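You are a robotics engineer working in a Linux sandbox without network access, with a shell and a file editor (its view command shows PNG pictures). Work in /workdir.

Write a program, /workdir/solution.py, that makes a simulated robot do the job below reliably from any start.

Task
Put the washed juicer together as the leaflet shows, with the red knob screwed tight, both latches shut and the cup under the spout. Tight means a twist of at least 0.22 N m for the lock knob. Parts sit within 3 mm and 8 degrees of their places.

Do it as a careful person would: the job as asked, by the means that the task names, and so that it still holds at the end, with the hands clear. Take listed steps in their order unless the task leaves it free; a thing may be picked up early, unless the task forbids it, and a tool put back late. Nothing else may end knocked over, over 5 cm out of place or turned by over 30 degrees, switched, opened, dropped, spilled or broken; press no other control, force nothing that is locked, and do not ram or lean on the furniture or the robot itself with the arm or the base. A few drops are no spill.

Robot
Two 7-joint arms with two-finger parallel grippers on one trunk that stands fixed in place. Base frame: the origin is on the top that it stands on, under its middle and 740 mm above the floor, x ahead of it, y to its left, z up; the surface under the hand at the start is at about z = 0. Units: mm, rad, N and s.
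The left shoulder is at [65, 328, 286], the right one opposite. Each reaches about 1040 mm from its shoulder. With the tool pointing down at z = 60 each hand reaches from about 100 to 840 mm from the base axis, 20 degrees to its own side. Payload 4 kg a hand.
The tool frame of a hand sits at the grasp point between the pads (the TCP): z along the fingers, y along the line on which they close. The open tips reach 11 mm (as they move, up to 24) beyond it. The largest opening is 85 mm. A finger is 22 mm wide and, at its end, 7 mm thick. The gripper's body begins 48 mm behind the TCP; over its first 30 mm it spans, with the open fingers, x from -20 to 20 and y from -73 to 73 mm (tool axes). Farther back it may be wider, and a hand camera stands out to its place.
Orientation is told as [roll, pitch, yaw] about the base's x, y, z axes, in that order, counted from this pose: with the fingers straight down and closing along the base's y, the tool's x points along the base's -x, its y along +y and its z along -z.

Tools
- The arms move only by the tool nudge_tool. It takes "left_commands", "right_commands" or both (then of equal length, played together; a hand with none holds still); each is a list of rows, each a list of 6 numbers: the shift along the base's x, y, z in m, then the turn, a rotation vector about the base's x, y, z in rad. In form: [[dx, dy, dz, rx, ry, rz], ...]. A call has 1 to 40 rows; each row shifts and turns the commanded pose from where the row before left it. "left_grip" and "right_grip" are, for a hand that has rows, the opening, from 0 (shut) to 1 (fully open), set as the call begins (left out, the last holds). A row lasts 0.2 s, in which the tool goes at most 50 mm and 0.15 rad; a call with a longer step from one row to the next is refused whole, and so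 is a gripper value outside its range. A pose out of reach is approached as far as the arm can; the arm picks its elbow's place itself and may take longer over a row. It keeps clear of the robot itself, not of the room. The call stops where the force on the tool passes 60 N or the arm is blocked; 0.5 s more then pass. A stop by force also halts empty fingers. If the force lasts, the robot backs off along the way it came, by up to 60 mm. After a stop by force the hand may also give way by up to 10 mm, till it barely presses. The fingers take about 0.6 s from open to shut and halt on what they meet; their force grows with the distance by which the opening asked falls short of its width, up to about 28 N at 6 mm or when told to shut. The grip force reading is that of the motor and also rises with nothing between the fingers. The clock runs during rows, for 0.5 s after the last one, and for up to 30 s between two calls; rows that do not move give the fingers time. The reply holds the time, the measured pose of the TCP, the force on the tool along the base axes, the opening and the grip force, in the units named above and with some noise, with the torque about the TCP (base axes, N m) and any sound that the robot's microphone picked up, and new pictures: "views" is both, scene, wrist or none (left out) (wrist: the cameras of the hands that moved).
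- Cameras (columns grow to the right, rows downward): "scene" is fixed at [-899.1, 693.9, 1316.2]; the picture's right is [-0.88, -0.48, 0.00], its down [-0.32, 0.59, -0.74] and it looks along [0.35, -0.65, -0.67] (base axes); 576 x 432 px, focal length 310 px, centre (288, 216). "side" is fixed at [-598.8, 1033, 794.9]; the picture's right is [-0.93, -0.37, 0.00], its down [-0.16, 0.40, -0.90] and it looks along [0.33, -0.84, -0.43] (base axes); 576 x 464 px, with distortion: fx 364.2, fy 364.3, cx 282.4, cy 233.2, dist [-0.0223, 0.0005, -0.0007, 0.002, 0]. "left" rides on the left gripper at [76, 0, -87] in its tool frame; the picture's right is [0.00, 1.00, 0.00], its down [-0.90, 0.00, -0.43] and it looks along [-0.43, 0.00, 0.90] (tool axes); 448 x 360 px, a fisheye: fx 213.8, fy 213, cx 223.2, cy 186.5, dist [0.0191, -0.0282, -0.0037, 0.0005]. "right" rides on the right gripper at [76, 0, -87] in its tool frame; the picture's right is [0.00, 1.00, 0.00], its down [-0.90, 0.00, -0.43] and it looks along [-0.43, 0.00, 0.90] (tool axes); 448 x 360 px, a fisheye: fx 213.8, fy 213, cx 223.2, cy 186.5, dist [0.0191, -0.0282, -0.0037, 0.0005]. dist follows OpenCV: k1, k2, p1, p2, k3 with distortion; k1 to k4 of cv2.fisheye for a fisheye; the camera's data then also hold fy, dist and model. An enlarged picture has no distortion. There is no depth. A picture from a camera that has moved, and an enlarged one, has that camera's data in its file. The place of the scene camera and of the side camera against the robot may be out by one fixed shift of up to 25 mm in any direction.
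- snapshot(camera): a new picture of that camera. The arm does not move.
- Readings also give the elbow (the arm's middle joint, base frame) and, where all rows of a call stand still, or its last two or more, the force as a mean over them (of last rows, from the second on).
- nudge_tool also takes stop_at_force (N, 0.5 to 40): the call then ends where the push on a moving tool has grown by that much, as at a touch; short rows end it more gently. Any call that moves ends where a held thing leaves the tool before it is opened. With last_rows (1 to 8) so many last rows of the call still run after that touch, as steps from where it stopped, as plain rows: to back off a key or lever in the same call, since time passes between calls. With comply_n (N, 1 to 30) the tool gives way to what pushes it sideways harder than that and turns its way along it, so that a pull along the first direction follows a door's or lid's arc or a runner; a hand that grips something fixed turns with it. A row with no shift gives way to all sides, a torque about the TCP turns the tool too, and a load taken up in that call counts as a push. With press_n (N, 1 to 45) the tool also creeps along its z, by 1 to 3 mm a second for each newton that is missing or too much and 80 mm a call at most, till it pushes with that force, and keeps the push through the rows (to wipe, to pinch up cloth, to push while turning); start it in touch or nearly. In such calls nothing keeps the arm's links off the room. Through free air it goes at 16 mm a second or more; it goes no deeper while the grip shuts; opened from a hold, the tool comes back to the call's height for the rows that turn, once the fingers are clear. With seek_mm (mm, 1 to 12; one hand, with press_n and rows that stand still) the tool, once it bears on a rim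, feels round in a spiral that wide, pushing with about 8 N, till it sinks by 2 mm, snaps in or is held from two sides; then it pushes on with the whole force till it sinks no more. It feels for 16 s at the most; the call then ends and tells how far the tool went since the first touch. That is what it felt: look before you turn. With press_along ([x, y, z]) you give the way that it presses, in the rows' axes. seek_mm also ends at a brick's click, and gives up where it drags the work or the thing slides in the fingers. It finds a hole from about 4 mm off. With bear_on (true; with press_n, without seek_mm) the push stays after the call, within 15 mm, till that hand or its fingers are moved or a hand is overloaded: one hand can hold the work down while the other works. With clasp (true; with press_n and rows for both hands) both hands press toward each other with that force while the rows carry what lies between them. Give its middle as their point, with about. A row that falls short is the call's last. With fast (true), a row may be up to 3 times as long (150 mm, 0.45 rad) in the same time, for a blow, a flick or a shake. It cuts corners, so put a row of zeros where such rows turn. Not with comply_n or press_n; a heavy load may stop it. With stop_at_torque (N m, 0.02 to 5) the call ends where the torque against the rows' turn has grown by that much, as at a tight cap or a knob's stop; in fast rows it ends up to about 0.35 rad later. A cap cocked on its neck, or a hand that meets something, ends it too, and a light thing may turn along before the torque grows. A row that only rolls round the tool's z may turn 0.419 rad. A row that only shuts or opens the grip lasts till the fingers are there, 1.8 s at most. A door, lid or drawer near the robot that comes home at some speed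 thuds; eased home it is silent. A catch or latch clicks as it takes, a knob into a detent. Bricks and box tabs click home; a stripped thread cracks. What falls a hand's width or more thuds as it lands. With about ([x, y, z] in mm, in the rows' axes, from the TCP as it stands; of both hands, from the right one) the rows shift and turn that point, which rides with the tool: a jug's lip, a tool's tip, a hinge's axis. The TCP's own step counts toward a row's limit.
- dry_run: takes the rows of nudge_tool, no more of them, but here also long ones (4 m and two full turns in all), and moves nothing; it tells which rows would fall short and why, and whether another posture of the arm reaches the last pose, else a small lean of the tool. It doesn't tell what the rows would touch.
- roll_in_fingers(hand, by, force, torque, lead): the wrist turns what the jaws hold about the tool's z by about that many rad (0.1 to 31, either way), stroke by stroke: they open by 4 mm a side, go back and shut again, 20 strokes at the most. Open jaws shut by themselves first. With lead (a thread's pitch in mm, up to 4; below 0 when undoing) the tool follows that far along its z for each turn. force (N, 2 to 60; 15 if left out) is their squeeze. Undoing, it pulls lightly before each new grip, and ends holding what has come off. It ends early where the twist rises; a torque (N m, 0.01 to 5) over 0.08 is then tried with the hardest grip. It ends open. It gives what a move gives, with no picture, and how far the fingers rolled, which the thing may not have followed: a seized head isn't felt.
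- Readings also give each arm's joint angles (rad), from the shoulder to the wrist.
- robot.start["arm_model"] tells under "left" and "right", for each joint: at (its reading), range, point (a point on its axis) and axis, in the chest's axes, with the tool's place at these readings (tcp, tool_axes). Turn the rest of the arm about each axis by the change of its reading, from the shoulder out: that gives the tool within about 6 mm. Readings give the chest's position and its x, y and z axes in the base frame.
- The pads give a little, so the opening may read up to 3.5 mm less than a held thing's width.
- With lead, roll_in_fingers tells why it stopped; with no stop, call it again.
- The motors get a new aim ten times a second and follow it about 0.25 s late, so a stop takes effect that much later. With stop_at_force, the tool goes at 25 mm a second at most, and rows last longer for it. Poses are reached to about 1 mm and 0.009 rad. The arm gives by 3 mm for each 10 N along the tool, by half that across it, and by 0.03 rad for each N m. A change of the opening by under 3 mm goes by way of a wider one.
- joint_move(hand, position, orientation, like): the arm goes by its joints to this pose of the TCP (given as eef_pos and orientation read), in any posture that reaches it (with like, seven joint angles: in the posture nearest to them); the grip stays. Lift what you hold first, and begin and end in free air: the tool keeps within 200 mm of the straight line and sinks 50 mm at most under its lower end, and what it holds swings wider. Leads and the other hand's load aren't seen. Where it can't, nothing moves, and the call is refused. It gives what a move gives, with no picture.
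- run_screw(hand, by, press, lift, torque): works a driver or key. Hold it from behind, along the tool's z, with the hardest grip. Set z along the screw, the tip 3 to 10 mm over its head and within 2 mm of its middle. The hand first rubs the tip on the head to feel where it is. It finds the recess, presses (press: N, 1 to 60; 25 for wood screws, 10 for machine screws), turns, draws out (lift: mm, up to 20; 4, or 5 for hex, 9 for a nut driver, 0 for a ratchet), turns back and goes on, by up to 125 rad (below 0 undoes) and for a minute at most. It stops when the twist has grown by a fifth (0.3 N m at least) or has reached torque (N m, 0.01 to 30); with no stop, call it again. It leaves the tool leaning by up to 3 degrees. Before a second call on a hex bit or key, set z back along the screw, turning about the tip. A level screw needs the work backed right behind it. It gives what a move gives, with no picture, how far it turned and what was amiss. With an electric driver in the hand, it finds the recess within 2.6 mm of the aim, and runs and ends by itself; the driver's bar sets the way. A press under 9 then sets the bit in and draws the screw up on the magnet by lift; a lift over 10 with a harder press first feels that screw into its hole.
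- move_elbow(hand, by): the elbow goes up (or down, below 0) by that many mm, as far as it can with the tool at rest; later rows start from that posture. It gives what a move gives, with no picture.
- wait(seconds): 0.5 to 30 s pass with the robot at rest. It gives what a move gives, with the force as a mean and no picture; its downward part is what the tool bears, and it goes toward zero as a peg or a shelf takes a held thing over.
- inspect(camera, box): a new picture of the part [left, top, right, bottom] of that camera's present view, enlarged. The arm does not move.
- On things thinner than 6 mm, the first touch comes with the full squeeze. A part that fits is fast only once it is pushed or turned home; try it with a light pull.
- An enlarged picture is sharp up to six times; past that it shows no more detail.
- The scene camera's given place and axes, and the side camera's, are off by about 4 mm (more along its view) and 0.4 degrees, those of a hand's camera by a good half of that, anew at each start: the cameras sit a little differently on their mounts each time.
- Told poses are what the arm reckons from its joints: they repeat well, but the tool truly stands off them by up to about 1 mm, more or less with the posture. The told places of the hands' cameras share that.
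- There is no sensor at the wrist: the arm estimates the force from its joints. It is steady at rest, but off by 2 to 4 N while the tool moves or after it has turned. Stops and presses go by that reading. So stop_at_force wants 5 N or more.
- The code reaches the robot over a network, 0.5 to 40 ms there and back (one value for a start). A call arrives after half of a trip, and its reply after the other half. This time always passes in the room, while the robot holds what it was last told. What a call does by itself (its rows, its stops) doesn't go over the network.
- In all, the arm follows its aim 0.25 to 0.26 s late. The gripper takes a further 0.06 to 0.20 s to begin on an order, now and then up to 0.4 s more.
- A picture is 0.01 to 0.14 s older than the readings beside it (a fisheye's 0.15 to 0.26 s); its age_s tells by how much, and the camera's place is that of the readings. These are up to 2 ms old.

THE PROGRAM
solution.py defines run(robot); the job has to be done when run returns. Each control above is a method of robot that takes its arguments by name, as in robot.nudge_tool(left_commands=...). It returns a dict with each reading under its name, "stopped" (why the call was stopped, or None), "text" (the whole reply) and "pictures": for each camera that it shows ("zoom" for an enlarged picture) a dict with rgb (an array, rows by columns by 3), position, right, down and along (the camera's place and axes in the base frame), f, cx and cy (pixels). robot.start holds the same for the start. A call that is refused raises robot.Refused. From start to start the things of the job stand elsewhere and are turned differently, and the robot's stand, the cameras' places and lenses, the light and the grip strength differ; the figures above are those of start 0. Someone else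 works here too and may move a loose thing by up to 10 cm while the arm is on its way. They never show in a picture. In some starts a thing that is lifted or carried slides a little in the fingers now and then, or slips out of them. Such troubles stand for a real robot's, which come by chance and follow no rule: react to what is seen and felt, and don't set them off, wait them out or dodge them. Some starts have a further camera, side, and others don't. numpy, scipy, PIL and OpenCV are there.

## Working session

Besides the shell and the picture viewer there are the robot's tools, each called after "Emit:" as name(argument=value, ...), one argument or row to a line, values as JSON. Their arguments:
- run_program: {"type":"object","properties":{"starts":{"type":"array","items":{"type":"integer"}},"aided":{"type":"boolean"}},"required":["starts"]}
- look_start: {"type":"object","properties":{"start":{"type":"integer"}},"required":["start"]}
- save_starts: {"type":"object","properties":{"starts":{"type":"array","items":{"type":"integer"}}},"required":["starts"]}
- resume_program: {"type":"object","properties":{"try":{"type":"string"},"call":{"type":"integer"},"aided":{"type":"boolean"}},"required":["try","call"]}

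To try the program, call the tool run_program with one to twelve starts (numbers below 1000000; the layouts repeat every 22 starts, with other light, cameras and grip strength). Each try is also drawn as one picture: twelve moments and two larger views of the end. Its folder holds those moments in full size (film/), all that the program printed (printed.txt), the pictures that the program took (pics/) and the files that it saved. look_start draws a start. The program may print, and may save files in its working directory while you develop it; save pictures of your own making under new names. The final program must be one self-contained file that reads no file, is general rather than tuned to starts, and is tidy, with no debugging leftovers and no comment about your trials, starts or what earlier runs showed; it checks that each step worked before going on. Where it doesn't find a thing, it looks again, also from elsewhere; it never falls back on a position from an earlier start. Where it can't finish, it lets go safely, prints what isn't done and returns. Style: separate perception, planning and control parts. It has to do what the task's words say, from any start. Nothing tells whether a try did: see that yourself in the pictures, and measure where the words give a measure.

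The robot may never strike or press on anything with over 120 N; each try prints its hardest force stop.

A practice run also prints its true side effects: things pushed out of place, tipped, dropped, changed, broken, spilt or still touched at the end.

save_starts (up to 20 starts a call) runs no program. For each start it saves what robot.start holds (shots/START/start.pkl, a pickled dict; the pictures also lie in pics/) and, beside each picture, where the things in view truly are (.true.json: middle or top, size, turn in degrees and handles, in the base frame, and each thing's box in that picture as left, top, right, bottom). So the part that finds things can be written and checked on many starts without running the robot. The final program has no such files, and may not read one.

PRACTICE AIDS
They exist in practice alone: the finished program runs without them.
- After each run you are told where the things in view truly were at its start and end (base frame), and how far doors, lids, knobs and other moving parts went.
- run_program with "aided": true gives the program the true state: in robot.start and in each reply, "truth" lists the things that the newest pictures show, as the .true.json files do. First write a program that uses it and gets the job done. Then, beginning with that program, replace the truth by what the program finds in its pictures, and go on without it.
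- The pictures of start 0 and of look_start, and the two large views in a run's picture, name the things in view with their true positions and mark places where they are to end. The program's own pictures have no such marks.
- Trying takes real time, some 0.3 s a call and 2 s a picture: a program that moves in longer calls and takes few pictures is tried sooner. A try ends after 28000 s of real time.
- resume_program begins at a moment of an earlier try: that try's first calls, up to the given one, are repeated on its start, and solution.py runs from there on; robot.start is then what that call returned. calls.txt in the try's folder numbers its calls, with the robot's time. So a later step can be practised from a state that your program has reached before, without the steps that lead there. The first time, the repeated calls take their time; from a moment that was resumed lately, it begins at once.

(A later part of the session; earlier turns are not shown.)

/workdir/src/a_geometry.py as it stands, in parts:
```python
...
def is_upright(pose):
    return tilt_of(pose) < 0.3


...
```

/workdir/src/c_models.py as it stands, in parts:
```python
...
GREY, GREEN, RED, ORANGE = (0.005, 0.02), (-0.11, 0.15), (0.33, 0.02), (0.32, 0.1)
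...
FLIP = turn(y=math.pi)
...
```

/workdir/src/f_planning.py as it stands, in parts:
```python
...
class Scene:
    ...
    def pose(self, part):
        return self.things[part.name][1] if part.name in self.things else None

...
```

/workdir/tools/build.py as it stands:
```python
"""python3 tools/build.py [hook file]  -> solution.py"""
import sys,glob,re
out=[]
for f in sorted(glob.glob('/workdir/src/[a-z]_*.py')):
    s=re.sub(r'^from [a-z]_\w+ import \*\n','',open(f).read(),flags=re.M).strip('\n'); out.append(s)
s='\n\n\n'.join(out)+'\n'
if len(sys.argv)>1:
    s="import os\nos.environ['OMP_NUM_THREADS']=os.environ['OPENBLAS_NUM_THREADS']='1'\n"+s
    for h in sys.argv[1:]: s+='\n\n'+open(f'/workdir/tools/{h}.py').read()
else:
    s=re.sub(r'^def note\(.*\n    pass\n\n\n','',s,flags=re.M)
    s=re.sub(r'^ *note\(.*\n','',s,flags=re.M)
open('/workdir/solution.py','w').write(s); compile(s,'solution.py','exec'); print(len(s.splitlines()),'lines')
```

View /workdir/view/a.png

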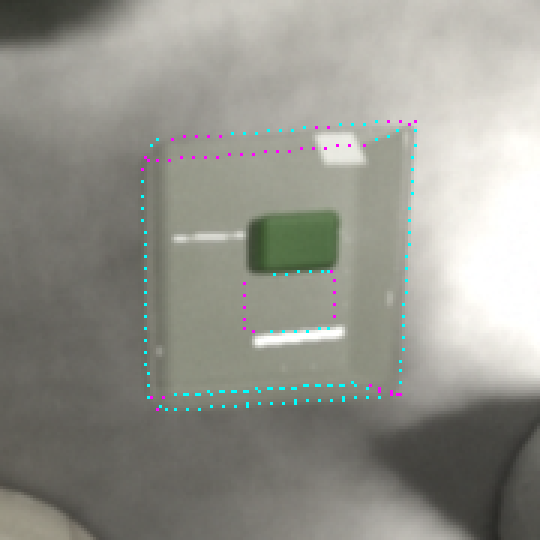

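```bash
cd /workdir; python3 - <<'EOF'
import sys
sys.path.insert(0,'/workdir/tools'); from ed import sub
sub('c','''MOTOR, (0, -112.6, 9.7), hover=100, play=(1.5, 5, 0.5), push=8, tint=GREEN,''','''MOTOR, (0, -112.6, 9.7), hover=100, play=(1.5, 5, 0.5), push=8, twins=[FLIP], tint=GREEN,''')
sub('c','''        """The pose and those that look nearly the same; upright ones only, unless the part may be `upset`."""
        return [pose] + [pose @ twin for twin in self.twins if upset or is_upright(pose @ twin)]''',
'''        """The pose and those that look nearly the same: upright or resting likewise, or all if the part may be `upset`."""
        return [pose] + [other for other in (pose @ twin for twin in self.twins)
                         if upset or is_upright(other) or np.allclose(other[2], pose[2], atol=0.1)]''')
EOF
cd tools; export OMP_NUM_THREADS=1 OPENBLAS_NUM_THREADS=1; timeout 500 python3 s6.py 025_start103 103 138 2>&1 | cut -c1-200; cat ../src/a_geometry.py | sed -n 1,114p
```

```text
   revisit motor unit s0.17 n1306 off[-44.73 -64.15  -0.  ] tilt0/0
   found motor unit s0.82 n1433 off[-0.39 -1.01  0.  ] tilt0/0
   revisit cup s0.85 n209 off[-0.96 -2.26  0.  ] tilt0/0
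   revisit bowl s0.90 n504 off[ 0.24 -1.41 -0.5 ] tilt0/0
   revisit spout tip s0.82 n79 off[-1.32 -2.88 -0.5 ] tilt0/0
   revisit seal collar s0.82 n145 off[-0.32 -3.12 -0.5 ] tilt0/0
   revisit coupling s0.57 n87 off[-0.44 -3.5   0.  ] tilt0/0
   revisit basket s0.76 n460 off[-1.33 -0.7   0.  ] tilt0/0
   revisit lock knob s0.76 n70 off[-0.71 -1.91  0.  ] tilt0/0
   revisit cover s0.69 n222 off[-2.12 -2.46  0.  ] tilt0/0
   revisit feed dish s0.67 n262 off[-0.54 -2.11  0.  ] tilt0/0
   revisit pusher s0.85 n42 off[-1.68 -2.15  0.  ] tilt0/0
   found pulp drawer -
   found pulp drawer -
   found pulp drawer -
   found pulp drawer s0.67 n201 off[-1.  -2.2  0. ] tilt90/90
   found pulp drawer -
   found pulp drawer -
   found pulp drawer -
103 4 missing [] 45s
   revisit motor unit s0.82 n2795 off[-0.48 -0.85  0.  ] tilt0/0
   revisit pulp drawer s0.77 n423 off[-0.3  -1.97  0.  ] tilt90/90
   revisit cup s0.75 n184 off[ 0.31 -1.74  0.  ] tilt0/0
   revisit bowl s0.82 n1191 off[-0.71 -0.99 -0.5 ] tilt0/0
   revisit spout tip s0.80 n88 off[-0.85 -0.69 -0.5 ] tilt0/0
   revisit seal collar s0.83 n215 off[ 0.23 -0.83 -0.5 ] tilt0/0
   revisit coupling s0.70 n222 off[0.99 0.34 0.  ] tilt0/0
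   revisit basket s0.81 n535 off[-2.03  1.23  0.  ] tilt0/0
   revisit lock knob s0.78 n139 off[-0.98 -2.12  0.  ] tilt0/0
   revisit cover s0.75 n802 off[-1.64  0.48  0.  ] tilt0/0
   revisit feed dish s0.72 n480 off[-0.51  0.46  0.  ] tilt0/0
   revisit pusher s0.78 n242 off[-0.03  0.26  0.  ] tilt0/0
138 20 missing [] 5s
import collections
import functools
import itertools
import math

import cv2
import numpy as np
from scipy import ndimage
from scipy.spatial import cKDTree
from scipy.spatial.transform import Rotation

# ======================================================================================
# Geometry: rigid poses as 4 x 4 matrices, in mm and rad
# ======================================================================================

HANDS = ("left", "right")
TOOL_DOWN = np.diag([-1.0, 1.0, -1.0])
UP = np.array([0.0, 0.0, 1.0])
CUBE_CORNERS = np.array(list(itertools.product((-1, 1), repeat=3)), float)


def other_hand(name):
    return HANDS[1 - HANDS.index(name)]


def unit(v):
    v = np.asarray(v, float)
    return v / np.maximum(np.linalg.norm(v, axis=-1, keepdims=True), 1e-12)


def wrap(angle, period=2 * math.pi):
    return (angle + period / 2) % period - period / 2


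def rot(vector):
    return Rotation.from_rotvec(vector).as_matrix()


def rotvec(matrix):
    return Rotation.from_matrix(matrix).as_rotvec()


def axis_turns(axis, angles):
    """Rotations about a coordinate axis, one for each angle."""
    cross = np.cross(np.eye(3), np.eye(3)[axis])
    angles = angles[..., None, None]
    return np.eye(3) + np.sin(angles) * cross + (1 - np.cos(angles)) * (cross @ cross)


def frame(position=(0, 0, 0), rotation=None):
    pose = np.eye(4)
    pose[:3, 3] = position
    if rotation is not None:
        pose[:3, :3] = rotation
    return pose


def shift(x=0.0, y=0.0, z=0.0):
    return frame((x, y, z))


def turn(x=0.0, y=0.0, z=0.0):
    return frame(rotation=rot((x, y, z)))


def upright(x, y, z=0.0, yaw=0.0):
    return frame((x, y, z), rot((0, 0, yaw)))


def inverse(pose):
    return frame(-pose[:3, :3].T @ pose[:3, 3], pose[:3, :3].T)


def apply(pose, points):
    return np.asarray(points, float) @ pose[:3, :3].T + pose[:3, 3]


def yaw_of(pose):
    return math.atan2(pose[1, 0] - pose[0, 1], pose[0, 0] + pose[1, 1])


def tilt_of(pose):
    return math.acos(np.clip(pose[2, 2], -1, 1))


def is_upright(pose):
    return tilt_of(pose) < 0.3


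def gap(a, b):
    """Distance and angle between two poses."""
    return np.linalg.norm(a[:3, 3] - b[:3, 3]), np.linalg.norm(rotvec(a[:3, :3] @ b[:3, :3].T))


def slid(before, after):
    """`before`, shifted and turned on the table as far as `after` is."""
    return frame((*after[:2, 3], before[2, 3]), rot(UP * yaw_of(after @ inverse(before))) @ before[:3, :3])


def between(a, b, share):
    spin = rotvec(b[:3, :3] @ a[:3, :3].T)
    return frame(a[:3, 3] + share * (b[:3, 3] - a[:3, 3]), rot(share * spin) @ a[:3, :3])


def tool_frame(position, along, closing):
    """Tool pose whose fingers point `along` and close on the line `closing`."""
    z = unit(along)
    y = unit(np.asarray(closing, float) - z * (z @ closing))
    return frame(position, np.column_stack([np.cross(y, z), y, z]))


def polar(radius, angle, z=0.0):
    angle = np.asarray(angle, float)
    return np.stack(np.broadcast_arrays(radius * np.cos(angle), radius * np.sin(angle), z), -1)
```

```bash
cd /workdir; python3 tools/build.py hooks x1; cat tools/hooks.py | head -120; cat tools/x1.py
```

```text
2642 lines
# ---- dev hooks
import sys, time, pickle, json, glob, traceback, re, resource
cv2.setNumThreads(1)
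np.set_printoptions(precision=2, suppress=True, linewidth=200)
NAMES={'juicer motor unit':(MOTOR,(-28,36.5)),'juice bowl':(BOWL,(-18,40)),'pulp drawer':(DRAWER,(0,13)),'tasting cup':(CUP,(0,0)),'lock knob':(KNOB,(0,0)),'drive coupling':(COUPLING,(0,0)),'mesh basket':(BASKET,(0,0)),'food pusher':(PUSHER,(0,0)),'seal collar':(COLLAR,(0,0)),'feed dish':(DISH,(0,0)),'spout tip':(TIP,(0,0)),'juicer cover':(COVER,(0,40))}
TRUE_NAME={p.name:(n,o) for n,(p,o) in NAMES.items()}
class DEV: truth={}; log=None; calls=0; clock=0; n=0; job=None
class Proxy:
    def __init__(s,r):
        s._r=r; s.start=dict(r.start); s.Refused=r.Refused; s._see(r.start)
        if 'left' not in (s.start.get('pictures') or {}) or 'right' not in s.start['pictures']:
            s.start['pictures']={h:r.snapshot(camera=h)['pictures'][h] for h in HANDS}
            old=pickle.load(open(f'/workdir/shots/{start_number()%22}/start.pkl','rb'))
            for k in old:
                if k not in s.start: s.start[k]=old[k]; print('lacks',k)
    def _see(s,r):
        for t in r.get('truth',[]): DEV.truth[t['name']]=dict(t,call=DEV.calls)
        DEV.clock=r.get('clock',DEV.clock)
    def __getattr__(s,n):
        def f(**k):
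            a={x:(f'{len(v)}rows sum{np.round(np.sum(v,0)*[1e3,1e3,1e3,1,1,1],2).tolist()}' if x.endswith('commands') else np.round(v,2).tolist() if not isinstance(v,str) else v) for x,v in k.items()}
            try: r=getattr(s._r,n)(**k)
            except s.Refused as e:
                DEV.calls+=1; DEV.log.write(f'      . {DEV.calls} {n} {a} REFUSED {e}\n'); raise
            DEV.calls+=1; s._see(r)
            h=k.get('hand') or ('left' if 'left_commands' in k else 'right')
            extra={x:v for x,v in r.items() if x not in('text','pictures','truth','clock') and not x.startswith(('left_','right_','chest')) and v is not None}
            rd='' if h+'_eef_pos' not in r else f"p{np.array(r[h+'_eef_pos'])} F{np.array(r[h+'_contact_force'])} T{np.array(r[h+'_ft_torque'])} w{r[h+'_width']}/{r[h+'_grip_force']} q{np.array(r[h+'_joint angles'])}"
            if n=='inspect': extra=''
            DEV.log.write(f'      . {DEV.calls} t{DEV.clock} {n} {a} {rd} {extra}\n'); DEV.log.flush()
            return r
        return f
def true_err(part,pose):
    n,off=TRUE_NAME.get(part.name,(0,0)); t=DEV.truth.get(n)
    if t is None: return ''
    c=apply(pose,(-off[0],-off[1],t['size'][2]/2)); y=wrap(yaw_of(pose)-math.radians(t['yaw']),part.period) if part.period else 0
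    return f"err{c-t['centre']} yaw{math.degrees(y):.1f} tilt{math.degrees(tilt_of(pose)):.1f}/{t['tilt']} age{DEV.calls-t['call']}"
def note(*w):
    if w[0]=='revisit' and not w[2].points: return
    out=[]; part=None
    for x in w:
        if isinstance(x,Part): part=x; out.append(x.name)
        elif isinstance(x,Finding) and x.pose is None: out.append('-')
        elif isinstance(x,Finding): out.append(f"#{DEV.n} at{x.pose[:3,3]} s{x.score:.2f} n{x.points} {true_err(part,x.pose) if part else ''}")
        elif isinstance(x,float): out.append(f'{x:.3f}')
        else: out.append(str(x).replace('\n',' '))
    DEV.log.write(f'[{DEV.calls} t{DEV.clock:.0f} c{time.process_time():.0f}] '+' '.join(out)+'\n'); DEV.log.flush()
def overlay(v,shape,pose,others):
    im=v.rgb.copy(); t=Trace(v,shape,pose,others)
    if len(t):
        for p,s in zip(t.drawn(pose)[1],t.support(pose)): im[int(round(p[1])),int(round(p[0]))]=(0,255,255) if s>.5 else (255,0,255)
    return im
def pack(v): return dict(png=cv2.imencode('.png',v.rgb)[1],f=v.f,cx=v.centre[0],cy=v.centre[1],told=v.told,mount=v.mount.copy(),blockers=v.blockers.astype(np.float32))
_locate=locate
def locate(views,shape,pose,span,swing,loose,others=None,about=None,enough=SURE):
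    r=_locate(views,shape,pose,span,swing,loose,others,about,enough)
    if sys._getframe(2).f_code.co_name in('<listcomp>','recognise') or sys._getframe(1).f_code.co_name=='locate_held': return r
    return keep(r,views,shape,pose,others,span,swing,loose,about)
_held=locate_held
def locate_held(view,part,pose,tool): return keep(_held(view,part,pose,tool),[view],part.shape,pose,None,about=tool)
_seated=locate_seated
def locate_seated(views,part,seat,others): return keep(_seated(views,part,seat,others),views,part.shape,seat,others)
_scan=Lookout.scan
def scan(self,st):
    V=_scan(self,st); pickle.dump(dict(views=[pack(v) for v in V],truth=DEV.truth,things={n:p for n,(s,p) in self.scene.things.items()},assembly=self.scene.assembly),open(f'scan{DEV.calls:04d}.pkl','wb')); return V
Lookout.scan=scan
def keep(r,views,shape,pose,others,span=0,swing=0,loose=None,about=None):
    DEV.n+=1
    os.makedirs('fits',exist_ok=True)
    name=[p.name for p in PARTS+(MOTOR,) if p.shape is shape]
    pickle.dump(dict(views=[pack(v) for v in views],shape=name[0] if name else vars(shape),pose=pose,span=span,swing=swing,loose=loose,others=None if others is None else others.astype(np.float32),about=about,result=tuple(r),truth=DEV.truth,
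        caller=sys._getframe(1).f_code.co_name,things={n:p for n,(s,p) in DEV.job.scene.things.items()},tools={n:(h.tool,h.width) for n,h in DEV.job.arms.hands.items()}),open(f'fits/{DEV.n:03d}.pkl','wb'))
    for k,v in enumerate(views): cv2.imwrite(f'fits/{DEV.n:03d}{"abcdefgh"[k%8]}.png',overlay(v,shape,r.pose,others)[...,::-1])
    return r
def tpose(t,off=(0,0)): return upright(*t['centre'][:2],0,math.radians(t['yaw']))@shift(*off)
def saved_truth(s):
    T={}
    for f in glob.glob(f'/workdir/shots/{s}/pics/*.true.json'):
        for t in json.load(open(f))['things']: T[t['name']]=t
    return T
def start_number(): return int(os.getcwd().split('start')[-1].split('_')[0])
def report():
    T=DEV.truth
    if 'juicer motor unit' not in T: return
    DEV.log.write('TRUTH '+json.dumps(T)+'\n')
def dev_run(robot,body):
    DEV.log=open('log.txt','w'); robot=Proxy(robot); t0=time.time()
    try:
        DEV.job=job=Job(robot); body(job)
    except Exception as e:
        DEV.log.write(traceback.format_exc()); print('EXC',repr(e)[:150])
    try: report()
    except Exception as e: print('report',repr(e))
    print(f'clock {DEV.clock:.0f} real {time.time()-t0:.0f} cpu {time.process_time():.0f} mem {resource.getrusage(0).ru_maxrss>>10}')
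def run(robot): dev_run(robot,Job.work)
```

Emit:
run_program(
  starts=[103,105,110,111,112,113,114,115,116,117,118,119],
  aided=true,
)

```text
start 103: the program ran to its end; ended at 904 s after 424 calls; force stops 0; side effects: none; picture: runs/026_start103/film.png
truly, at the start (base frame, mm): juicer motor unit middle [323.0, -334.0, 72.0], turned -97.0 degrees; pulp drawer middle [145.0, -742.0, 39.0], turned -163.0 degrees; juice bowl middle [334.0, -589.0, 23.0], turned -92.0 degrees; seal collar middle [26.0, -112.0, 8.0], turned -165.0 degrees; drive coupling middle [87.0, -14.0, 8.0], turned -82.0 degrees; mesh basket middle [575.0, -174.0, 19.0], turned 63.0 degrees; juicer cover middle [429.0, 86.0, 40.0], turned 90.0 degrees; feed dish middle [269.0, -86.0, 15.0], turned -74.0 degrees; food pusher middle [186.0, 113.0, 43.0], turned -36.0 degrees; spout tip middle [50.0, -233.0, 13.0], turned -7.0 degrees; tasting cup middle [92.0, -519.0, 40.0], turned -113.0 degrees; lock knob middle [42.0, -448.0, 11.0], turned -168.0 degrees; right lid latch middle [281.0, -418.0, 106.0], turned to 30.0 degrees (shut 0.0, open 30.0); left lid latch middle [310.0, -186.0, 106.0], turned to 30.0 degrees (shut 0.0, open 30.0); juicer leaflet middle [590.0, -515.0, 133.0], turned -90.0 degrees
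truly, at the end (base frame, mm): juicer motor unit middle [324.0, -333.0, 72.0], turned -97.0 degrees; pulp drawer middle [238.0, -296.0, 49.0], turned -97.0 degrees; juice bowl middle [322.0, -324.0, 118.0], turned -97.0 degrees; seal collar middle [363.0, -311.0, 106.0], turned -52.0 degrees; drive coupling middle [364.0, -310.0, 122.0], turned -37.0 degrees; mesh basket middle [365.0, -310.0, 137.0], turned 23.0 degrees; juicer cover middle [324.0, -306.0, 174.0], turned -97.0 degrees; feed dish middle [364.0, -310.0, 213.0], turned -125.0 degrees; food pusher middle [364.0, -311.0, 205.0], turned -102.0 degrees; spout tip middle [351.0, -411.0, 114.0], turned -98.0 degrees; tasting cup middle [350.0, -416.0, 48.0], turned 31.0 degrees; lock knob middle [363.0, -310.0, 141.0], turned -117.0 degrees; bridge bar middle [145.0, 715.0, 8.0], turned 0.0 degrees; bridge bar middle [145.0, 593.0, 8.0], turned 0.0 degrees; white bearing block middle [152.0, 860.0, 26.0], turned -90.0 degrees; right lid latch middle [285.0, -385.0, 115.0], turned to 0.0 degrees (shut 0.0, open 30.0)
truly, parts that move: right lid latch turns from 0 (shut) to 30 (open) degrees: 30 at the start, -0 to 30 on the way, 0 at the end; left lid latch turns from 0 (shut) to 30 (open) degrees: 30 at the start, -0 to 30 on the way, 0 at the end
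clock 904 real 2061 cpu 163 mem 293

start 105: the program ran to its end; ended at 844 s after 407 calls; force stops 0; side effects: none; picture: runs/026_start105/film.png
truly, at the start (base frame, mm): juicer motor unit middle [368.0, -233.0, 72.0], turned -86.0 degrees; pulp drawer middle [133.0, -467.0, 39.0], turned 7.0 degrees; juice bowl middle [415.0, -468.0, 23.0], turned -90.0 degrees; seal collar middle [126.0, -41.0, 8.0], turned 132.0 degrees; drive coupling middle [138.0, -132.0, 8.0], turned -39.0 degrees; mesh basket middle [641.0, 3.0, 19.0], turned -55.0 degrees; juicer cover middle [443.0, 219.0, 40.0], turned -95.0 degrees; feed dish middle [365.0, 8.0, 15.0], turned -162.0 degrees; food pusher middle [106.0, 125.0, 43.0], turned 21.0 degrees; spout tip middle [176.0, 151.0, 13.0], turned -1.0 degrees; tasting cup middle [247.0, -518.0, 40.0], turned -149.0 degrees; lock knob middle [176.0, -253.0, 11.0], turned -178.0 degrees; right lid latch middle [342.0, -324.0, 106.0], turned to 30.0 degrees (shut 0.0, open 30.0); juicer leaflet middle [645.0, -341.0, 133.0], turned -89.0 degrees; left lid latch middle [327.0, -91.0, 106.0], turned to 30.0 degrees (shut 0.0, open 30.0); crank middle [249.0, 394.0, 13.0], turned -90.0 degrees
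truly, at the end (base frame, mm): juicer motor unit middle [368.0, -233.0, 72.0], turned -86.0 degrees; pulp drawer middle [278.0, -212.0, 49.0], turned -86.0 degrees; juice bowl middle [364.0, -224.0, 118.0], turned -86.0 degrees; seal collar middle [403.0, -203.0, 106.0], turned 138.0 degrees; drive coupling middle [403.0, -203.0, 122.0], turned -25.0 degrees; mesh basket middle [404.0, -203.0, 137.0], turned -86.0 degrees; juicer cover middle [363.0, -206.0, 174.0], turned -86.0 degrees; feed dish middle [404.0, -202.0, 213.0], turned -107.0 degrees; food pusher middle [404.0, -203.0, 205.0], turned -64.0 degrees; spout tip middle [411.0, -304.0, 114.0], turned -85.0 degrees; tasting cup middle [411.0, -309.0, 48.0], turned -25.0 degrees; lock knob middle [403.0, -203.0, 141.0], turned -173.0 degrees; thumb nut middle [195.0, 653.0, 8.0], turned -90.0 degrees; bridge bar middle [195.0, 743.0, 8.0], turned 0.0 degrees; thumb nut middle [195.0, 597.0, 8.0], turned -90.0 degrees; thumb nut middle [195.0, 541.0, 8.0], turned -90.0 degrees
truly, parts that move: right lid latch turns from 0 (shut) to 30 (open) degrees: 30 at the start, -0 to 30 on the way, 0 at the end; left lid latch turns from 0 (shut) to 30 (open) degrees: 30 at the start, -0 to 30 on the way, 0 at the end
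clock 844 real 2048 cpu 185 mem 293

start 110: the program ran to its end; ended at 845 s after 390 calls; force stops 0; side effects: none; picture: runs/026_start110/film.png
truly, at the start (base frame, mm): juicer motor unit middle [361.0, -184.0, 72.0], turned -89.0 degrees; pulp drawer middle [42.0, -518.0, 39.0], turned 139.0 degrees; juice bowl middle [404.0, -469.0, 23.0], turned -166.0 degrees; seal collar middle [138.0, 223.0, 8.0], turned -45.0 degrees; drive coupling middle [207.0, -19.0, 8.0], turned 67.0 degrees; mesh basket middle [594.0, -23.0, 19.0], turned 125.0 degrees; juicer cover middle [479.0, 240.0, 40.0], turned -73.0 degrees; feed dish middle [334.0, 30.0, 15.0], turned -94.0 degrees; food pusher middle [274.0, 183.0, 43.0], turned -34.0 degrees; spout tip middle [122.0, 119.0, 13.0], turned -122.0 degrees; tasting cup middle [174.0, -304.0, 40.0], turned -82.0 degrees; lock knob middle [509.0, -174.0, 11.0], turned -86.0 degrees; left lid latch middle [328.0, -40.0, 106.0], turned to 30.0 degrees (shut 0.0, open 30.0); right lid latch middle [331.0, -273.0, 106.0], turned to 30.0 degrees (shut 0.0, open 30.0); crank middle [250.0, 394.0, 13.0], turned -90.0 degrees
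truly, at the end (base frame, mm): juicer motor unit middle [361.0, -184.0, 72.0], turned -89.0 degrees; pulp drawer middle [272.0, -156.0, 49.0], turned -89.0 degrees; juice bowl middle [358.0, -174.0, 118.0], turned -89.0 degrees; seal collar middle [397.0, -156.0, 106.0], turned -74.0 degrees; drive coupling middle [398.0, -155.0, 122.0], turned 31.0 degrees; mesh basket middle [398.0, -155.0, 137.0], turned 90.0 degrees; juicer cover middle [358.0, -156.0, 174.0], turned -90.0 degrees; feed dish middle [398.0, -156.0, 213.0], turned -125.0 degrees; food pusher middle [397.0, -155.0, 205.0], turned -79.0 degrees; spout tip middle [398.0, -257.0, 114.0], turned -89.0 degrees; tasting cup middle [399.0, -261.0, 48.0], turned -33.0 degrees; lock knob middle [397.0, -156.0, 141.0], turned -28.0 degrees; thumb nut middle [195.0, 653.0, 8.0], turned -90.0 degrees; bridge bar middle [195.0, 743.0, 8.0], turned 0.0 degrees; thumb nut middle [195.0, 597.0, 8.0], turned -90.0 degrees; thumb nut middle [195.0, 541.0, 8.0], turned -90.0 degrees
truly, parts that move: left lid latch turns from 0 (shut) to 30 (open) degrees: 30 at the start, 0 to 30 on the way, 0 at the end; right lid latch turns from 0 (shut) to 30 (open) degrees: 30 at the start, -0 to 30 on the way, 0 at the end
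clock 845 real 1982 cpu 187 mem 293

start 111: the program ran to its end; ended at 882 s after 384 calls; force stops 0; side effects: none; picture: runs/026_start111/film.png
truly, at the start (base frame, mm): juicer motor unit middle [357.0, -219.0, 72.0], turned 91.0 degrees; pulp drawer middle [-35.0, -448.0, 39.0], turned 18.0 degrees; juice bowl middle [362.0, -471.0, 23.0], turned -94.0 degrees; seal collar middle [183.0, 50.0, 8.0], turned -134.0 degrees; drive coupling middle [144.0, -153.0, 8.0], turned -87.0 degrees; mesh basket middle [516.0, -22.0, 19.0], turned 100.0 degrees; juicer cover middle [387.0, 194.0, 40.0], turned -91.0 degrees; feed dish middle [312.0, 34.0, 15.0], turned -97.0 degrees; food pusher middle [50.0, 214.0, 43.0], turned 162.0 degrees; spout tip middle [172.0, -44.0, 13.0], turned -26.0 degrees; tasting cup middle [155.0, -435.0, 40.0], turned -41.0 degrees; lock knob middle [79.0, -516.0, 11.0], turned 24.0 degrees; left lid latch middle [391.0, -363.0, 106.0], turned to 30.0 degrees (shut 0.0, open 30.0); right lid latch middle [387.0, -130.0, 106.0], turned to 30.0 degrees (shut 0.0, open 30.0); juicer leaflet middle [597.0, -400.0, 133.0], turned -90.0 degrees; cane trough middle [450.0, 400.0, 12.0], turned -90.0 degrees
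truly, at the end (base frame, mm): juicer motor unit middle [356.0, -220.0, 72.0], turned 91.0 degrees; pulp drawer middle [446.0, -247.0, 49.0], turned 91.0 degrees; juice bowl middle [361.0, -229.0, 118.0], turned 91.0 degrees; seal collar middle [321.0, -248.0, 106.0], turned -164.0 degrees; drive coupling middle [321.0, -248.0, 122.0], turned -29.0 degrees; mesh basket middle [321.0, -249.0, 137.0], turned 91.0 degrees; juicer cover middle [361.0, -247.0, 174.0], turned 91.0 degrees; feed dish middle [322.0, -248.0, 213.0], turned -141.0 degrees; food pusher middle [322.0, -249.0, 205.0], turned 133.0 degrees; spout tip middle [320.0, -147.0, 114.0], turned 90.0 degrees; tasting cup middle [318.0, -139.0, 48.0], turned 125.0 degrees; lock knob middle [320.0, -248.0, 141.0], turned 44.0 degrees; bridge bar middle [145.0, 693.0, 8.0], turned 0.0 degrees; thumb nut middle [145.0, 603.0, 8.0], turned -90.0 degrees; bridge bar middle [145.0, 815.0, 8.0], turned 0.0 degrees; thumb nut middle [145.0, 547.0, 8.0], turned -90.0 degrees
truly, parts that move: left lid latch turns from 0 (shut) to 30 (open) degrees: 30 at the start, -0 to 30 on the way, 0 at the end; right lid latch turns from 0 (shut) to 30 (open) degrees: 30 at the start, 0 to 30 on the way, 0 at the end
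clock 882 real 1982 cpu 172 mem 296

start 112: the program ran to its end; ended at 418 s after 169 calls; force stops 0; side effects: none; picture: runs/026_start112/film.png
truly, at the start (base frame, mm): juicer motor unit middle [366.0, -289.0, 72.0], turned -90.0 degrees; pulp drawer middle [165.0, -444.0, 39.0], turned -2.0 degrees; juice bowl middle [384.0, -592.0, 23.0], turned -88.0 degrees; seal collar middle [129.0, -2.0, 8.0], turned -176.0 degrees; drive coupling middle [185.0, -115.0, 8.0], turned 37.0 degrees; mesh basket middle [565.0, -118.0, 19.0], turned 10.0 degrees; juicer cover middle [438.0, 118.0, 40.0], turned -93.0 degrees; feed dish middle [394.0, -58.0, 15.0], turned -85.0 degrees; food pusher middle [128.0, 225.0, 43.0], turned -155.0 degrees; spout tip middle [285.0, -88.0, 13.0], turned 139.0 degrees; tasting cup middle [196.0, -303.0, 40.0], turned 74.0 degrees; lock knob middle [434.0, -439.0, 11.0], turned 63.0 degrees; right lid latch middle [334.0, -377.0, 106.0], turned to 30.0 degrees (shut 0.0, open 30.0); juicer leaflet middle [647.0, -450.0, 133.0], turned -90.0 degrees; left lid latch middle [334.0, -144.0, 106.0], turned to 30.0 degrees (shut 0.0, open 30.0); cane trough middle [500.0, 350.0, 12.0], turned -90.0 degrees
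truly, at the end (base frame, mm): juicer motor unit middle [366.0, -289.0, 72.0], turned -90.0 degrees; pulp drawer middle [168.0, -529.0, 45.0], turned -10.0 degrees; juice bowl middle [384.0, -592.0, 23.0], turned -88.0 degrees; seal collar middle [129.0, -2.0, 8.0], turned -176.0 degrees; drive coupling middle [185.0, -115.0, 8.0], turned 37.0 degrees; mesh basket middle [565.0, -118.0, 19.0], turned 10.0 degrees; juicer cover middle [438.0, 118.0, 40.0], turned -93.0 degrees; feed dish middle [394.0, -58.0, 15.0], turned -85.0 degrees; food pusher middle [128.0, 225.0, 43.0], turned -155.0 degrees; spout tip middle [285.0, -88.0, 13.0], turned 139.0 degrees; tasting cup middle [196.0, -303.0, 40.0], turned 74.0 degrees; lock knob middle [434.0, -439.0, 11.0], turned 63.0 degrees; bridge bar middle [195.0, 643.0, 8.0], turned 0.0 degrees; bridge bar middle [195.0, 765.0, 8.0], turned 0.0 degrees; thumb nut middle [195.0, 553.0, 8.0], turned -90.0 degrees; thumb nut middle [195.0, 497.0, 8.0], turned -90.0 degrees
truly, parts that move: right lid latch turns from 0 (shut) to 30 (open) degrees: 30 at the start, 30 to 30 on the way, 30 at the end; left lid latch turns from 0 (shut) to 30 (open) degrees: 30 at the start, 30 to 30 on the way, 30 at the end
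Trying again: the pulp drawer slipped out of the fingers.
Giving up, not found: pulp drawer. Not done: fit the pulp drawer; fit the cup; fit the bowl; fit the spout tip; fit the seal collar; fit the coupling; fit the basket; fit the lock knob; fit the cover; shut the latch by the spout; shut the latch opposite the spout; fit the feed dish; fit the pusher.
clock 418 real 1189 cpu 366 mem 373

start 113: the program ran to its end; ended at 805 s after 384 calls; force stops 0; side effects: none; picture: runs/026_start113/film.png
truly, at the start (base frame, mm): juicer motor unit middle [410.0, -242.0, 72.0], turned 89.0 degrees; pulp drawer middle [69.0, -459.0, 39.0], turned 172.0 degrees; juice bowl middle [420.0, -633.0, 23.0], turned -179.0 degrees; seal collar middle [177.0, -114.0, 8.0], turned 124.0 degrees; drive coupling middle [309.0, 136.0, 8.0], turned 23.0 degrees; mesh basket middle [470.0, -55.0, 19.0], turned -90.0 degrees; juicer cover middle [492.0, 113.0, 40.0], turned 96.0 degrees; feed dish middle [325.0, -55.0, 15.0], turned -90.0 degrees; food pusher middle [143.0, 123.0, 43.0], turned -71.0 degrees; spout tip middle [119.0, 36.0, 13.0], turned -159.0 degrees; tasting cup middle [186.0, -513.0, 40.0], turned 43.0 degrees; lock knob middle [344.0, -440.0, 11.0], turned 128.0 degrees; left lid latch middle [439.0, -387.0, 106.0], turned to 30.0 degrees (shut 0.0, open 30.0); right lid latch middle [444.0, -154.0, 106.0], turned to 30.0 degrees (shut 0.0, open 30.0); juicer leaflet middle [647.0, -450.0, 133.0], turned -90.0 degrees; cane trough middle [500.0, 350.0, 12.0], turned -90.0 degrees
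truly, at the end (base frame, mm): juicer motor unit middle [410.0, -242.0, 72.0], turned 89.0 degrees; pulp drawer middle [498.0, -272.0, 49.0], turned 89.0 degrees; juice bowl middle [414.0, -252.0, 118.0], turned 89.0 degrees; seal collar middle [374.0, -269.0, 106.0], turned 49.0 degrees; drive coupling middle [374.0, -269.0, 122.0], turned -31.0 degrees; mesh basket middle [374.0, -269.0, 137.0], turned -91.0 degrees; juicer cover middle [414.0, -270.0, 174.0], turned 89.0 degrees; feed dish middle [374.0, -270.0, 213.0], turned -121.0 degrees; food pusher middle [375.0, -269.0, 205.0], turned -132.0 degrees; spout tip middle [376.0, -168.0, 114.0], turned 88.0 degrees; tasting cup middle [375.0, -163.0, 48.0], turned -3.0 degrees; bridge bar middle [195.0, 643.0, 8.0], turned 0.0 degrees; bridge bar middle [195.0, 765.0, 8.0], turned 0.0 degrees; black bearing block middle [202.0, 855.0, 18.0], turned -90.0 degrees; thumb nut middle [195.0, 553.0, 8.0], turned -90.0 degrees; white bearing block middle [202.0, 910.0, 26.0], turned -90.0 degrees
truly, parts that move: left lid latch turns from 0 (shut) to 30 (open) degrees: 30 at the start, -0 to 30 on the way, 0 at the end; right lid latch turns from 0 (shut) to 30 (open) degrees: 30 at the start, -0 to 30 on the way, 0 at the end
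clock 805 real 2001 cpu 173 mem 294

start 114: the program ran to its end; ended at 977 s after 442 calls; force stops 0; side effects: none; picture: runs/026_start114/film.png
truly, at the start (base frame, mm): juicer motor unit middle [352.0, -297.0, 72.0], turned -84.0 degrees; pulp drawer middle [134.0, -463.0, 39.0], turned -177.0 degrees; juice bowl middle [329.0, -594.0, 23.0], turned -173.0 degrees; seal collar middle [161.0, -34.0, 8.0], turned -137.0 degrees; drive coupling middle [124.0, 52.0, 8.0], turned -64.0 degrees; mesh basket middle [546.0, -72.0, 19.0], turned 92.0 degrees; juicer cover middle [454.0, 242.0, 40.0], turned -82.0 degrees; feed dish middle [350.0, -77.0, 15.0], turned -113.0 degrees; food pusher middle [196.0, 276.0, 43.0], turned -41.0 degrees; spout tip middle [289.0, 31.0, 13.0], turned -102.0 degrees; tasting cup middle [148.0, -204.0, 40.0], turned 36.0 degrees; lock knob middle [141.0, -368.0, 11.0], turned 11.0 degrees; left lid latch middle [306.0, -157.0, 106.0], turned to 30.0 degrees (shut 0.0, open 30.0); right lid latch middle [329.0, -389.0, 106.0], turned to 30.0 degrees (shut 0.0, open 30.0); juicer leaflet middle [606.0, -457.0, 133.0], turned -94.0 degrees
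truly, at the end (base frame, mm): juicer motor unit middle [352.0, -297.0, 72.0], turned -84.0 degrees; pulp drawer middle [261.0, -278.0, 49.0], turned -84.0 degrees; juice bowl middle [348.0, -288.0, 118.0], turned -84.0 degrees; seal collar middle [386.0, -266.0, 106.0], turned 170.0 degrees; drive coupling middle [386.0, -266.0, 122.0], turned -144.0 degrees; mesh basket middle [386.0, -265.0, 137.0], turned 96.0 degrees; juicer cover middle [346.0, -270.0, 174.0], turned -85.0 degrees; feed dish middle [386.0, -266.0, 213.0], turned -135.0 degrees; food pusher middle [386.0, -267.0, 205.0], turned -109.0 degrees; spout tip middle [396.0, -367.0, 114.0], turned -85.0 degrees; tasting cup middle [397.0, -374.0, 48.0], turned 88.0 degrees; lock knob middle [386.0, -266.0, 141.0], turned 1.0 degrees; thumb nut middle [195.0, 653.0, 8.0], turned -90.0 degrees; bridge bar middle [195.0, 743.0, 8.0], turned 0.0 degrees; thumb nut middle [195.0, 597.0, 8.0], turned -90.0 degrees; thumb nut middle [195.0, 541.0, 8.0], turned -90.0 degrees
truly, parts that move: left lid latch turns from 0 (shut) to 30 (open) degrees: 30 at the start, -0 to 30 on the way, 0 at the end; right lid latch turns from 0 (shut) to 30 (open) degrees: 30 at the start, -0 to 30 on the way, 0 at the end
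Trying again: the lock knob is not where it was.
Trying again: the pulp drawer is not where it was.
clock 977 real 2182 cpu 206 mem 292

start 115: the program ran to its end; ended at 905 s after 409 calls; force stops 0; side effects: none; picture: runs/026_start115/film.png
truly, at the start (base frame, mm): juicer motor unit middle [368.0, 3.0, 72.0], turned 6.0 degrees; pulp drawer middle [145.0, -55.0, 39.0], turned 56.0 degrees; juice bowl middle [386.0, -294.0, 23.0], turned 171.0 degrees; seal collar middle [229.0, 500.0, 8.0], turned 11.0 degrees; drive coupling middle [135.0, 65.0, 8.0], turned 25.0 degrees; mesh basket middle [619.0, 150.0, 19.0], turned 101.0 degrees; juicer cover middle [462.0, 435.0, 40.0], turned -75.0 degrees; feed dish middle [314.0, 233.0, 15.0], turned -54.0 degrees; food pusher middle [243.0, 360.0, 43.0], turned 7.0 degrees; spout tip middle [92.0, 240.0, 13.0], turned -94.0 degrees; tasting cup middle [190.0, -390.0, 40.0], turned -165.0 degrees; lock knob middle [101.0, -202.0, 11.0], turned 172.0 degrees; right lid latch middle [459.0, -20.0, 106.0], turned to 30.0 degrees (shut 0.0, open 30.0); left lid latch middle [227.0, -43.0, 106.0], turned to 30.0 degrees (shut 0.0, open 30.0); crank middle [250.0, 594.0, 13.0], turned -90.0 degrees; cane trough middle [395.0, 650.0, 12.0], turned -90.0 degrees
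truly, at the end (base frame, mm): juicer motor unit middle [368.0, 3.0, 72.0], turned 6.0 degrees; pulp drawer middle [349.0, -88.0, 49.0], turned 6.0 degrees; juice bowl middle [359.0, -2.0, 118.0], turned 6.0 degrees; seal collar middle [337.0, 37.0, 106.0], turned -29.0 degrees; drive coupling middle [337.0, 36.0, 122.0], turned 64.0 degrees; mesh basket middle [337.0, 36.0, 137.0], turned 64.0 degrees; juicer cover middle [341.0, -4.0, 174.0], turned 5.0 degrees; feed dish middle [337.0, 36.0, 213.0], turned -17.0 degrees; food pusher middle [336.0, 37.0, 205.0], turned -18.0 degrees; spout tip middle [438.0, 46.0, 114.0], turned 5.0 degrees; lock knob middle [336.0, 37.0, 141.0], turned 178.0 degrees; thumb nut middle [195.0, 685.0, 8.0], turned -90.0 degrees; thumb nut middle [195.0, 741.0, 8.0], turned -90.0 degrees; crank middle [250.0, 594.0, 13.0], turned -90.0 degrees; thumb nut middle [195.0, 797.0, 8.0], turned -90.0 degrees; thumb nut middle [195.0, 853.0, 8.0], turned -90.0 degrees
truly, parts that move: right lid latch turns from 0 (shut) to 30 (open) degrees: 30 at the start, -0 to 30 on the way, 0 at the end; left lid latch turns from 0 (shut) to 30 (open) degrees: 30 at the start, -0 to 30 on the way, 0 at the end
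clock 906 real 2030 cpu 160 mem 293

start 116: the program ran to its end; ended at 967 s after 465 calls; force stops 0; side effects: none; picture: runs/026_start116/film.png
truly, at the start (base frame, mm): juicer motor unit middle [365.0, -400.0, 72.0], turned -91.0 degrees; pulp drawer middle [91.0, -643.0, 39.0], turned -155.0 degrees; juice bowl middle [336.0, -677.0, 23.0], turned 75.0 degrees; seal collar middle [224.0, -165.0, 8.0], turned 110.0 degrees; drive coupling middle [164.0, -266.0, 8.0], turned 98.0 degrees; mesh basket middle [576.0, -136.0, 19.0], turned 67.0 degrees; juicer cover middle [387.0, 46.0, 40.0], turned 88.0 degrees; feed dish middle [366.0, -173.0, 15.0], turned 129.0 degrees; food pusher middle [151.0, 61.0, 43.0], turned 1.0 degrees; spout tip middle [529.0, -294.0, 13.0], turned -10.0 degrees; tasting cup middle [107.0, -442.0, 40.0], turned -52.0 degrees; lock knob middle [195.0, -420.0, 11.0], turned -5.0 degrees; right lid latch middle [331.0, -488.0, 106.0], turned to 30.0 degrees (shut 0.0, open 30.0); juicer leaflet middle [632.0, -605.0, 133.0], turned -89.0 degrees; left lid latch middle [337.0, -255.0, 106.0], turned to 30.0 degrees (shut 0.0, open 30.0)
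truly, at the end (base frame, mm): juicer motor unit middle [365.0, -400.0, 72.0], turned -91.0 degrees; pulp drawer middle [277.0, -371.0, 49.0], turned -91.0 degrees; juice bowl middle [362.0, -390.0, 118.0], turned -91.0 degrees; seal collar middle [402.0, -373.0, 106.0], turned 48.0 degrees; drive coupling middle [402.0, -373.0, 122.0], turned 149.0 degrees; mesh basket middle [402.0, -374.0, 137.0], turned 29.0 degrees; juicer cover middle [362.0, -372.0, 174.0], turned -91.0 degrees; feed dish middle [403.0, -372.0, 213.0], turned 98.0 degrees; food pusher middle [403.0, -372.0, 205.0], turned -89.0 degrees; spout tip middle [401.0, -474.0, 114.0], turned -91.0 degrees; tasting cup middle [400.0, -481.0, 48.0], turned -40.0 degrees; lock knob middle [402.0, -373.0, 141.0], turned -19.0 degrees; black bearing block middle [202.0, 755.0, 18.0], turned -90.0 degrees; bridge bar middle [195.0, 665.0, 8.0], turned 0.0 degrees; right lid latch middle [332.0, -456.0, 115.0], turned to 0.0 degrees (shut 0.0, open 30.0); bridge bar middle [195.0, 543.0, 8.0], turned 0.0 degrees
truly, parts that move: right lid latch turns from 0 (shut) to 30 (open) degrees: 30 at the start, -0 to 30 on the way, 0 at the end; left lid latch turns from 0 (shut) to 30 (open) degrees: 30 at the start, -0 to 30 on the way, 0 at the end
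Trying again: the pulp drawer is not where it was.
Trying again: the pulp drawer does not go in.
clock 967 real 2259 cpu 224 mem 291

start 117: the program ran to its end; ended at 925 s after 425 calls; force stops 0; side effects: none; picture: runs/026_start117/film.png
truly, at the start (base frame, mm): juicer motor unit middle [413.0, -193.0, 72.0], turned 177.0 degrees; pulp drawer middle [115.0, -500.0, 39.0], turned 166.0 degrees; juice bowl middle [395.0, -519.0, 23.0], turned 125.0 degrees; seal collar middle [219.0, 168.0, 8.0], turned -109.0 degrees; drive coupling middle [115.0, -17.0, 8.0], turned -28.0 degrees; mesh basket middle [572.0, 11.0, 19.0], turned -81.0 degrees; juicer cover middle [503.0, 218.0, 40.0], turned -97.0 degrees; feed dish middle [329.0, 25.0, 15.0], turned -26.0 degrees; food pusher middle [314.0, 187.0, 43.0], turned -174.0 degrees; spout tip middle [195.0, -99.0, 13.0], turned 171.0 degrees; tasting cup middle [223.0, -282.0, 40.0], turned -133.0 degrees; lock knob middle [146.0, -350.0, 11.0], turned 156.0 degrees; right lid latch middle [326.0, -156.0, 106.0], turned to 30.0 degrees (shut 0.0, open 30.0); left lid latch middle [559.0, -170.0, 106.0], turned to 30.0 degrees (shut 0.0, open 30.0); juicer leaflet middle [649.0, -382.0, 133.0], turned -90.0 degrees
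truly, at the end (base frame, mm): juicer motor unit middle [413.0, -193.0, 72.0], turned 177.0 degrees; pulp drawer middle [446.0, -106.0, 49.0], turned 177.0 degrees; juice bowl middle [423.0, -190.0, 118.0], turned 177.0 degrees; seal collar middle [439.0, -231.0, 106.0], turned 177.0 degrees; drive coupling middle [439.0, -231.0, 122.0], turned -64.0 degrees; mesh basket middle [440.0, -230.0, 137.0], turned -124.0 degrees; juicer cover middle [442.0, -191.0, 174.0], turned 177.0 degrees; feed dish middle [440.0, -231.0, 213.0], turned 58.0 degrees; food pusher middle [440.0, -231.0, 205.0], turned 140.0 degrees; spout tip middle [338.0, -225.0, 114.0], turned 176.0 degrees; tasting cup middle [334.0, -226.0, 48.0], turned -120.0 degrees; lock knob middle [439.0, -231.0, 141.0], turned 97.0 degrees; thumb nut middle [195.0, 653.0, 8.0], turned -90.0 degrees; bridge bar middle [195.0, 743.0, 8.0], turned 0.0 degrees; thumb nut middle [195.0, 597.0, 8.0], turned -90.0 degrees; thumb nut middle [195.0, 541.0, 8.0], turned -90.0 degrees
truly, parts that move: right lid latch turns from 0 (shut) to 30 (open) degrees: 30 at the start, -0 to 30 on the way, 0 at the end; left lid latch turns from 0 (shut) to 30 (open) degrees: 30 at the start, 0 to 30 on the way, 0 at the end
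Trying again: the pusher is not where it was.
clock 925 real 2025 cpu 173 mem 315

start 118: the program ran to its end; ended at 994 s after 449 calls; force stops 0; side effects: none; picture: runs/026_start118/film.png
truly, at the start (base frame, mm): juicer motor unit middle [375.0, -307.0, 72.0], turned -92.0 degrees; pulp drawer middle [229.0, -526.0, 39.0], turned 15.0 degrees; juice bowl middle [417.0, -631.0, 23.0], turned 166.0 degrees; seal collar middle [160.0, -271.0, 8.0], turned 144.0 degrees; drive coupling middle [364.0, -141.0, 8.0], turned 0.0 degrees; mesh basket middle [637.0, -108.0, 19.0], turned 176.0 degrees; juicer cover middle [416.0, 128.0, 40.0], turned -81.0 degrees; feed dish middle [380.0, -47.0, 15.0], turned 178.0 degrees; food pusher middle [173.0, -130.0, 43.0], turned 100.0 degrees; spout tip middle [277.0, -22.0, 13.0], turned 133.0 degrees; tasting cup middle [198.0, -391.0, 40.0], turned 11.0 degrees; lock knob middle [124.0, -469.0, 11.0], turned -73.0 degrees; right lid latch middle [340.0, -394.0, 106.0], turned to 30.0 degrees (shut 0.0, open 30.0); juicer leaflet middle [647.0, -450.0, 133.0], turned -90.0 degrees; left lid latch middle [349.0, -161.0, 106.0], turned to 30.0 degrees (shut 0.0, open 30.0)
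truly, at the end (base frame, mm): juicer motor unit middle [375.0, -307.0, 72.0], turned -92.0 degrees; pulp drawer middle [288.0, -277.0, 49.0], turned -92.0 degrees; juice bowl middle [372.0, -297.0, 118.0], turned -92.0 degrees; seal collar middle [413.0, -281.0, 106.0], turned 155.0 degrees; drive coupling middle [412.0, -281.0, 122.0], turned -92.0 degrees; mesh basket middle [413.0, -281.0, 137.0], turned 148.0 degrees; juicer cover middle [373.0, -279.0, 174.0], turned -93.0 degrees; feed dish middle [414.0, -280.0, 213.0], turned 148.0 degrees; food pusher middle [413.0, -280.0, 205.0], turned 53.0 degrees; spout tip middle [409.0, -382.0, 114.0], turned -93.0 degrees; tasting cup middle [410.0, -389.0, 48.0], turned -6.0 degrees; lock knob middle [413.0, -280.0, 141.0], turned -54.0 degrees; bridge bar middle [195.0, 643.0, 8.0], turned 0.0 degrees; bridge bar middle [195.0, 765.0, 8.0], turned 0.0 degrees; thumb nut middle [195.0, 553.0, 8.0], turned -90.0 degrees; thumb nut middle [195.0, 497.0, 8.0], turned -90.0 degrees
truly, parts that move: right lid latch turns from 0 (shut) to 30 (open) degrees: 30 at the start, -0 to 30 on the way, 0 at the end; left lid latch turns from 0 (shut) to 30 (open) degrees: 30 at the start, -0 to 30 on the way, 0 at the end
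Trying again: the pulp drawer is not where it was.
clock 994 real 2185 cpu 213 mem 293

start 119: the program ran to its end; ended at 873 s after 412 calls; force stops 0; side effects: none; picture: runs/026_start119/film.png
truly, at the start (base frame, mm): juicer motor unit middle [315.0, -179.0, 72.0], turned -93.0 degrees; pulp drawer middle [142.0, -426.0, 39.0], turned -179.0 degrees; juice bowl middle [344.0, -582.0, 23.0], turned 175.0 degrees; seal collar middle [304.0, 48.0, 8.0], turned 155.0 degrees; drive coupling middle [190.0, 46.0, 8.0], turned -155.0 degrees; mesh basket middle [453.0, 17.0, 19.0], turned 177.0 degrees; juicer cover middle [396.0, 193.0, 40.0], turned -90.0 degrees; feed dish middle [52.0, -175.0, 15.0], turned 100.0 degrees; food pusher middle [133.0, 208.0, 43.0], turned -179.0 degrees; spout tip middle [210.0, 128.0, 13.0], turned 109.0 degrees; tasting cup middle [89.0, -558.0, 40.0], turned 78.0 degrees; lock knob middle [170.0, -517.0, 11.0], turned 24.0 degrees; left lid latch middle [290.0, -33.0, 106.0], turned to 30.0 degrees (shut 0.0, open 30.0); right lid latch middle [280.0, -266.0, 106.0], turned to 30.0 degrees (shut 0.0, open 30.0); cane trough middle [450.0, 400.0, 12.0], turned -90.0 degrees; cane trough middle [345.0, 400.0, 12.0], turned -90.0 degrees
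truly, at the end (base frame, mm): juicer motor unit middle [315.0, -179.0, 72.0], turned -93.0 degrees; pulp drawer middle [228.0, -148.0, 49.0], turned -92.0 degrees; juice bowl middle [312.0, -169.0, 118.0], turned -93.0 degrees; seal collar middle [353.0, -153.0, 106.0], turned 139.0 degrees; drive coupling middle [353.0, -152.0, 122.0], turned -152.0 degrees; mesh basket middle [354.0, -152.0, 137.0], turned 148.0 degrees; juicer cover middle [313.0, -151.0, 174.0], turned -93.0 degrees; feed dish middle [354.0, -153.0, 213.0], turned 161.0 degrees; food pusher middle [353.0, -154.0, 205.0], turned 133.0 degrees; spout tip middle [348.0, -254.0, 114.0], turned -94.0 degrees; tasting cup middle [349.0, -259.0, 48.0], turned -135.0 degrees; lock knob middle [353.0, -153.0, 141.0], turned 39.0 degrees; bridge bar middle [145.0, 693.0, 8.0], turned 0.0 degrees; thumb nut middle [145.0, 603.0, 8.0], turned -90.0 degrees; bridge bar middle [145.0, 815.0, 8.0], turned 0.0 degrees; thumb nut middle [145.0, 547.0, 8.0], turned -90.0 degrees
truly, parts that move: left lid latch turns from 0 (shut) to 30 (open) degrees: 30 at the start, -0 to 30 on the way, 0 at the end; right lid latch turns from 0 (shut) to 30 (open) degrees: 30 at the start, -0 to 30 on the way, 0 at the end
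Trying again: the right hand finds no way.
clock 873 real 1976 cpu 168 mem 292
```

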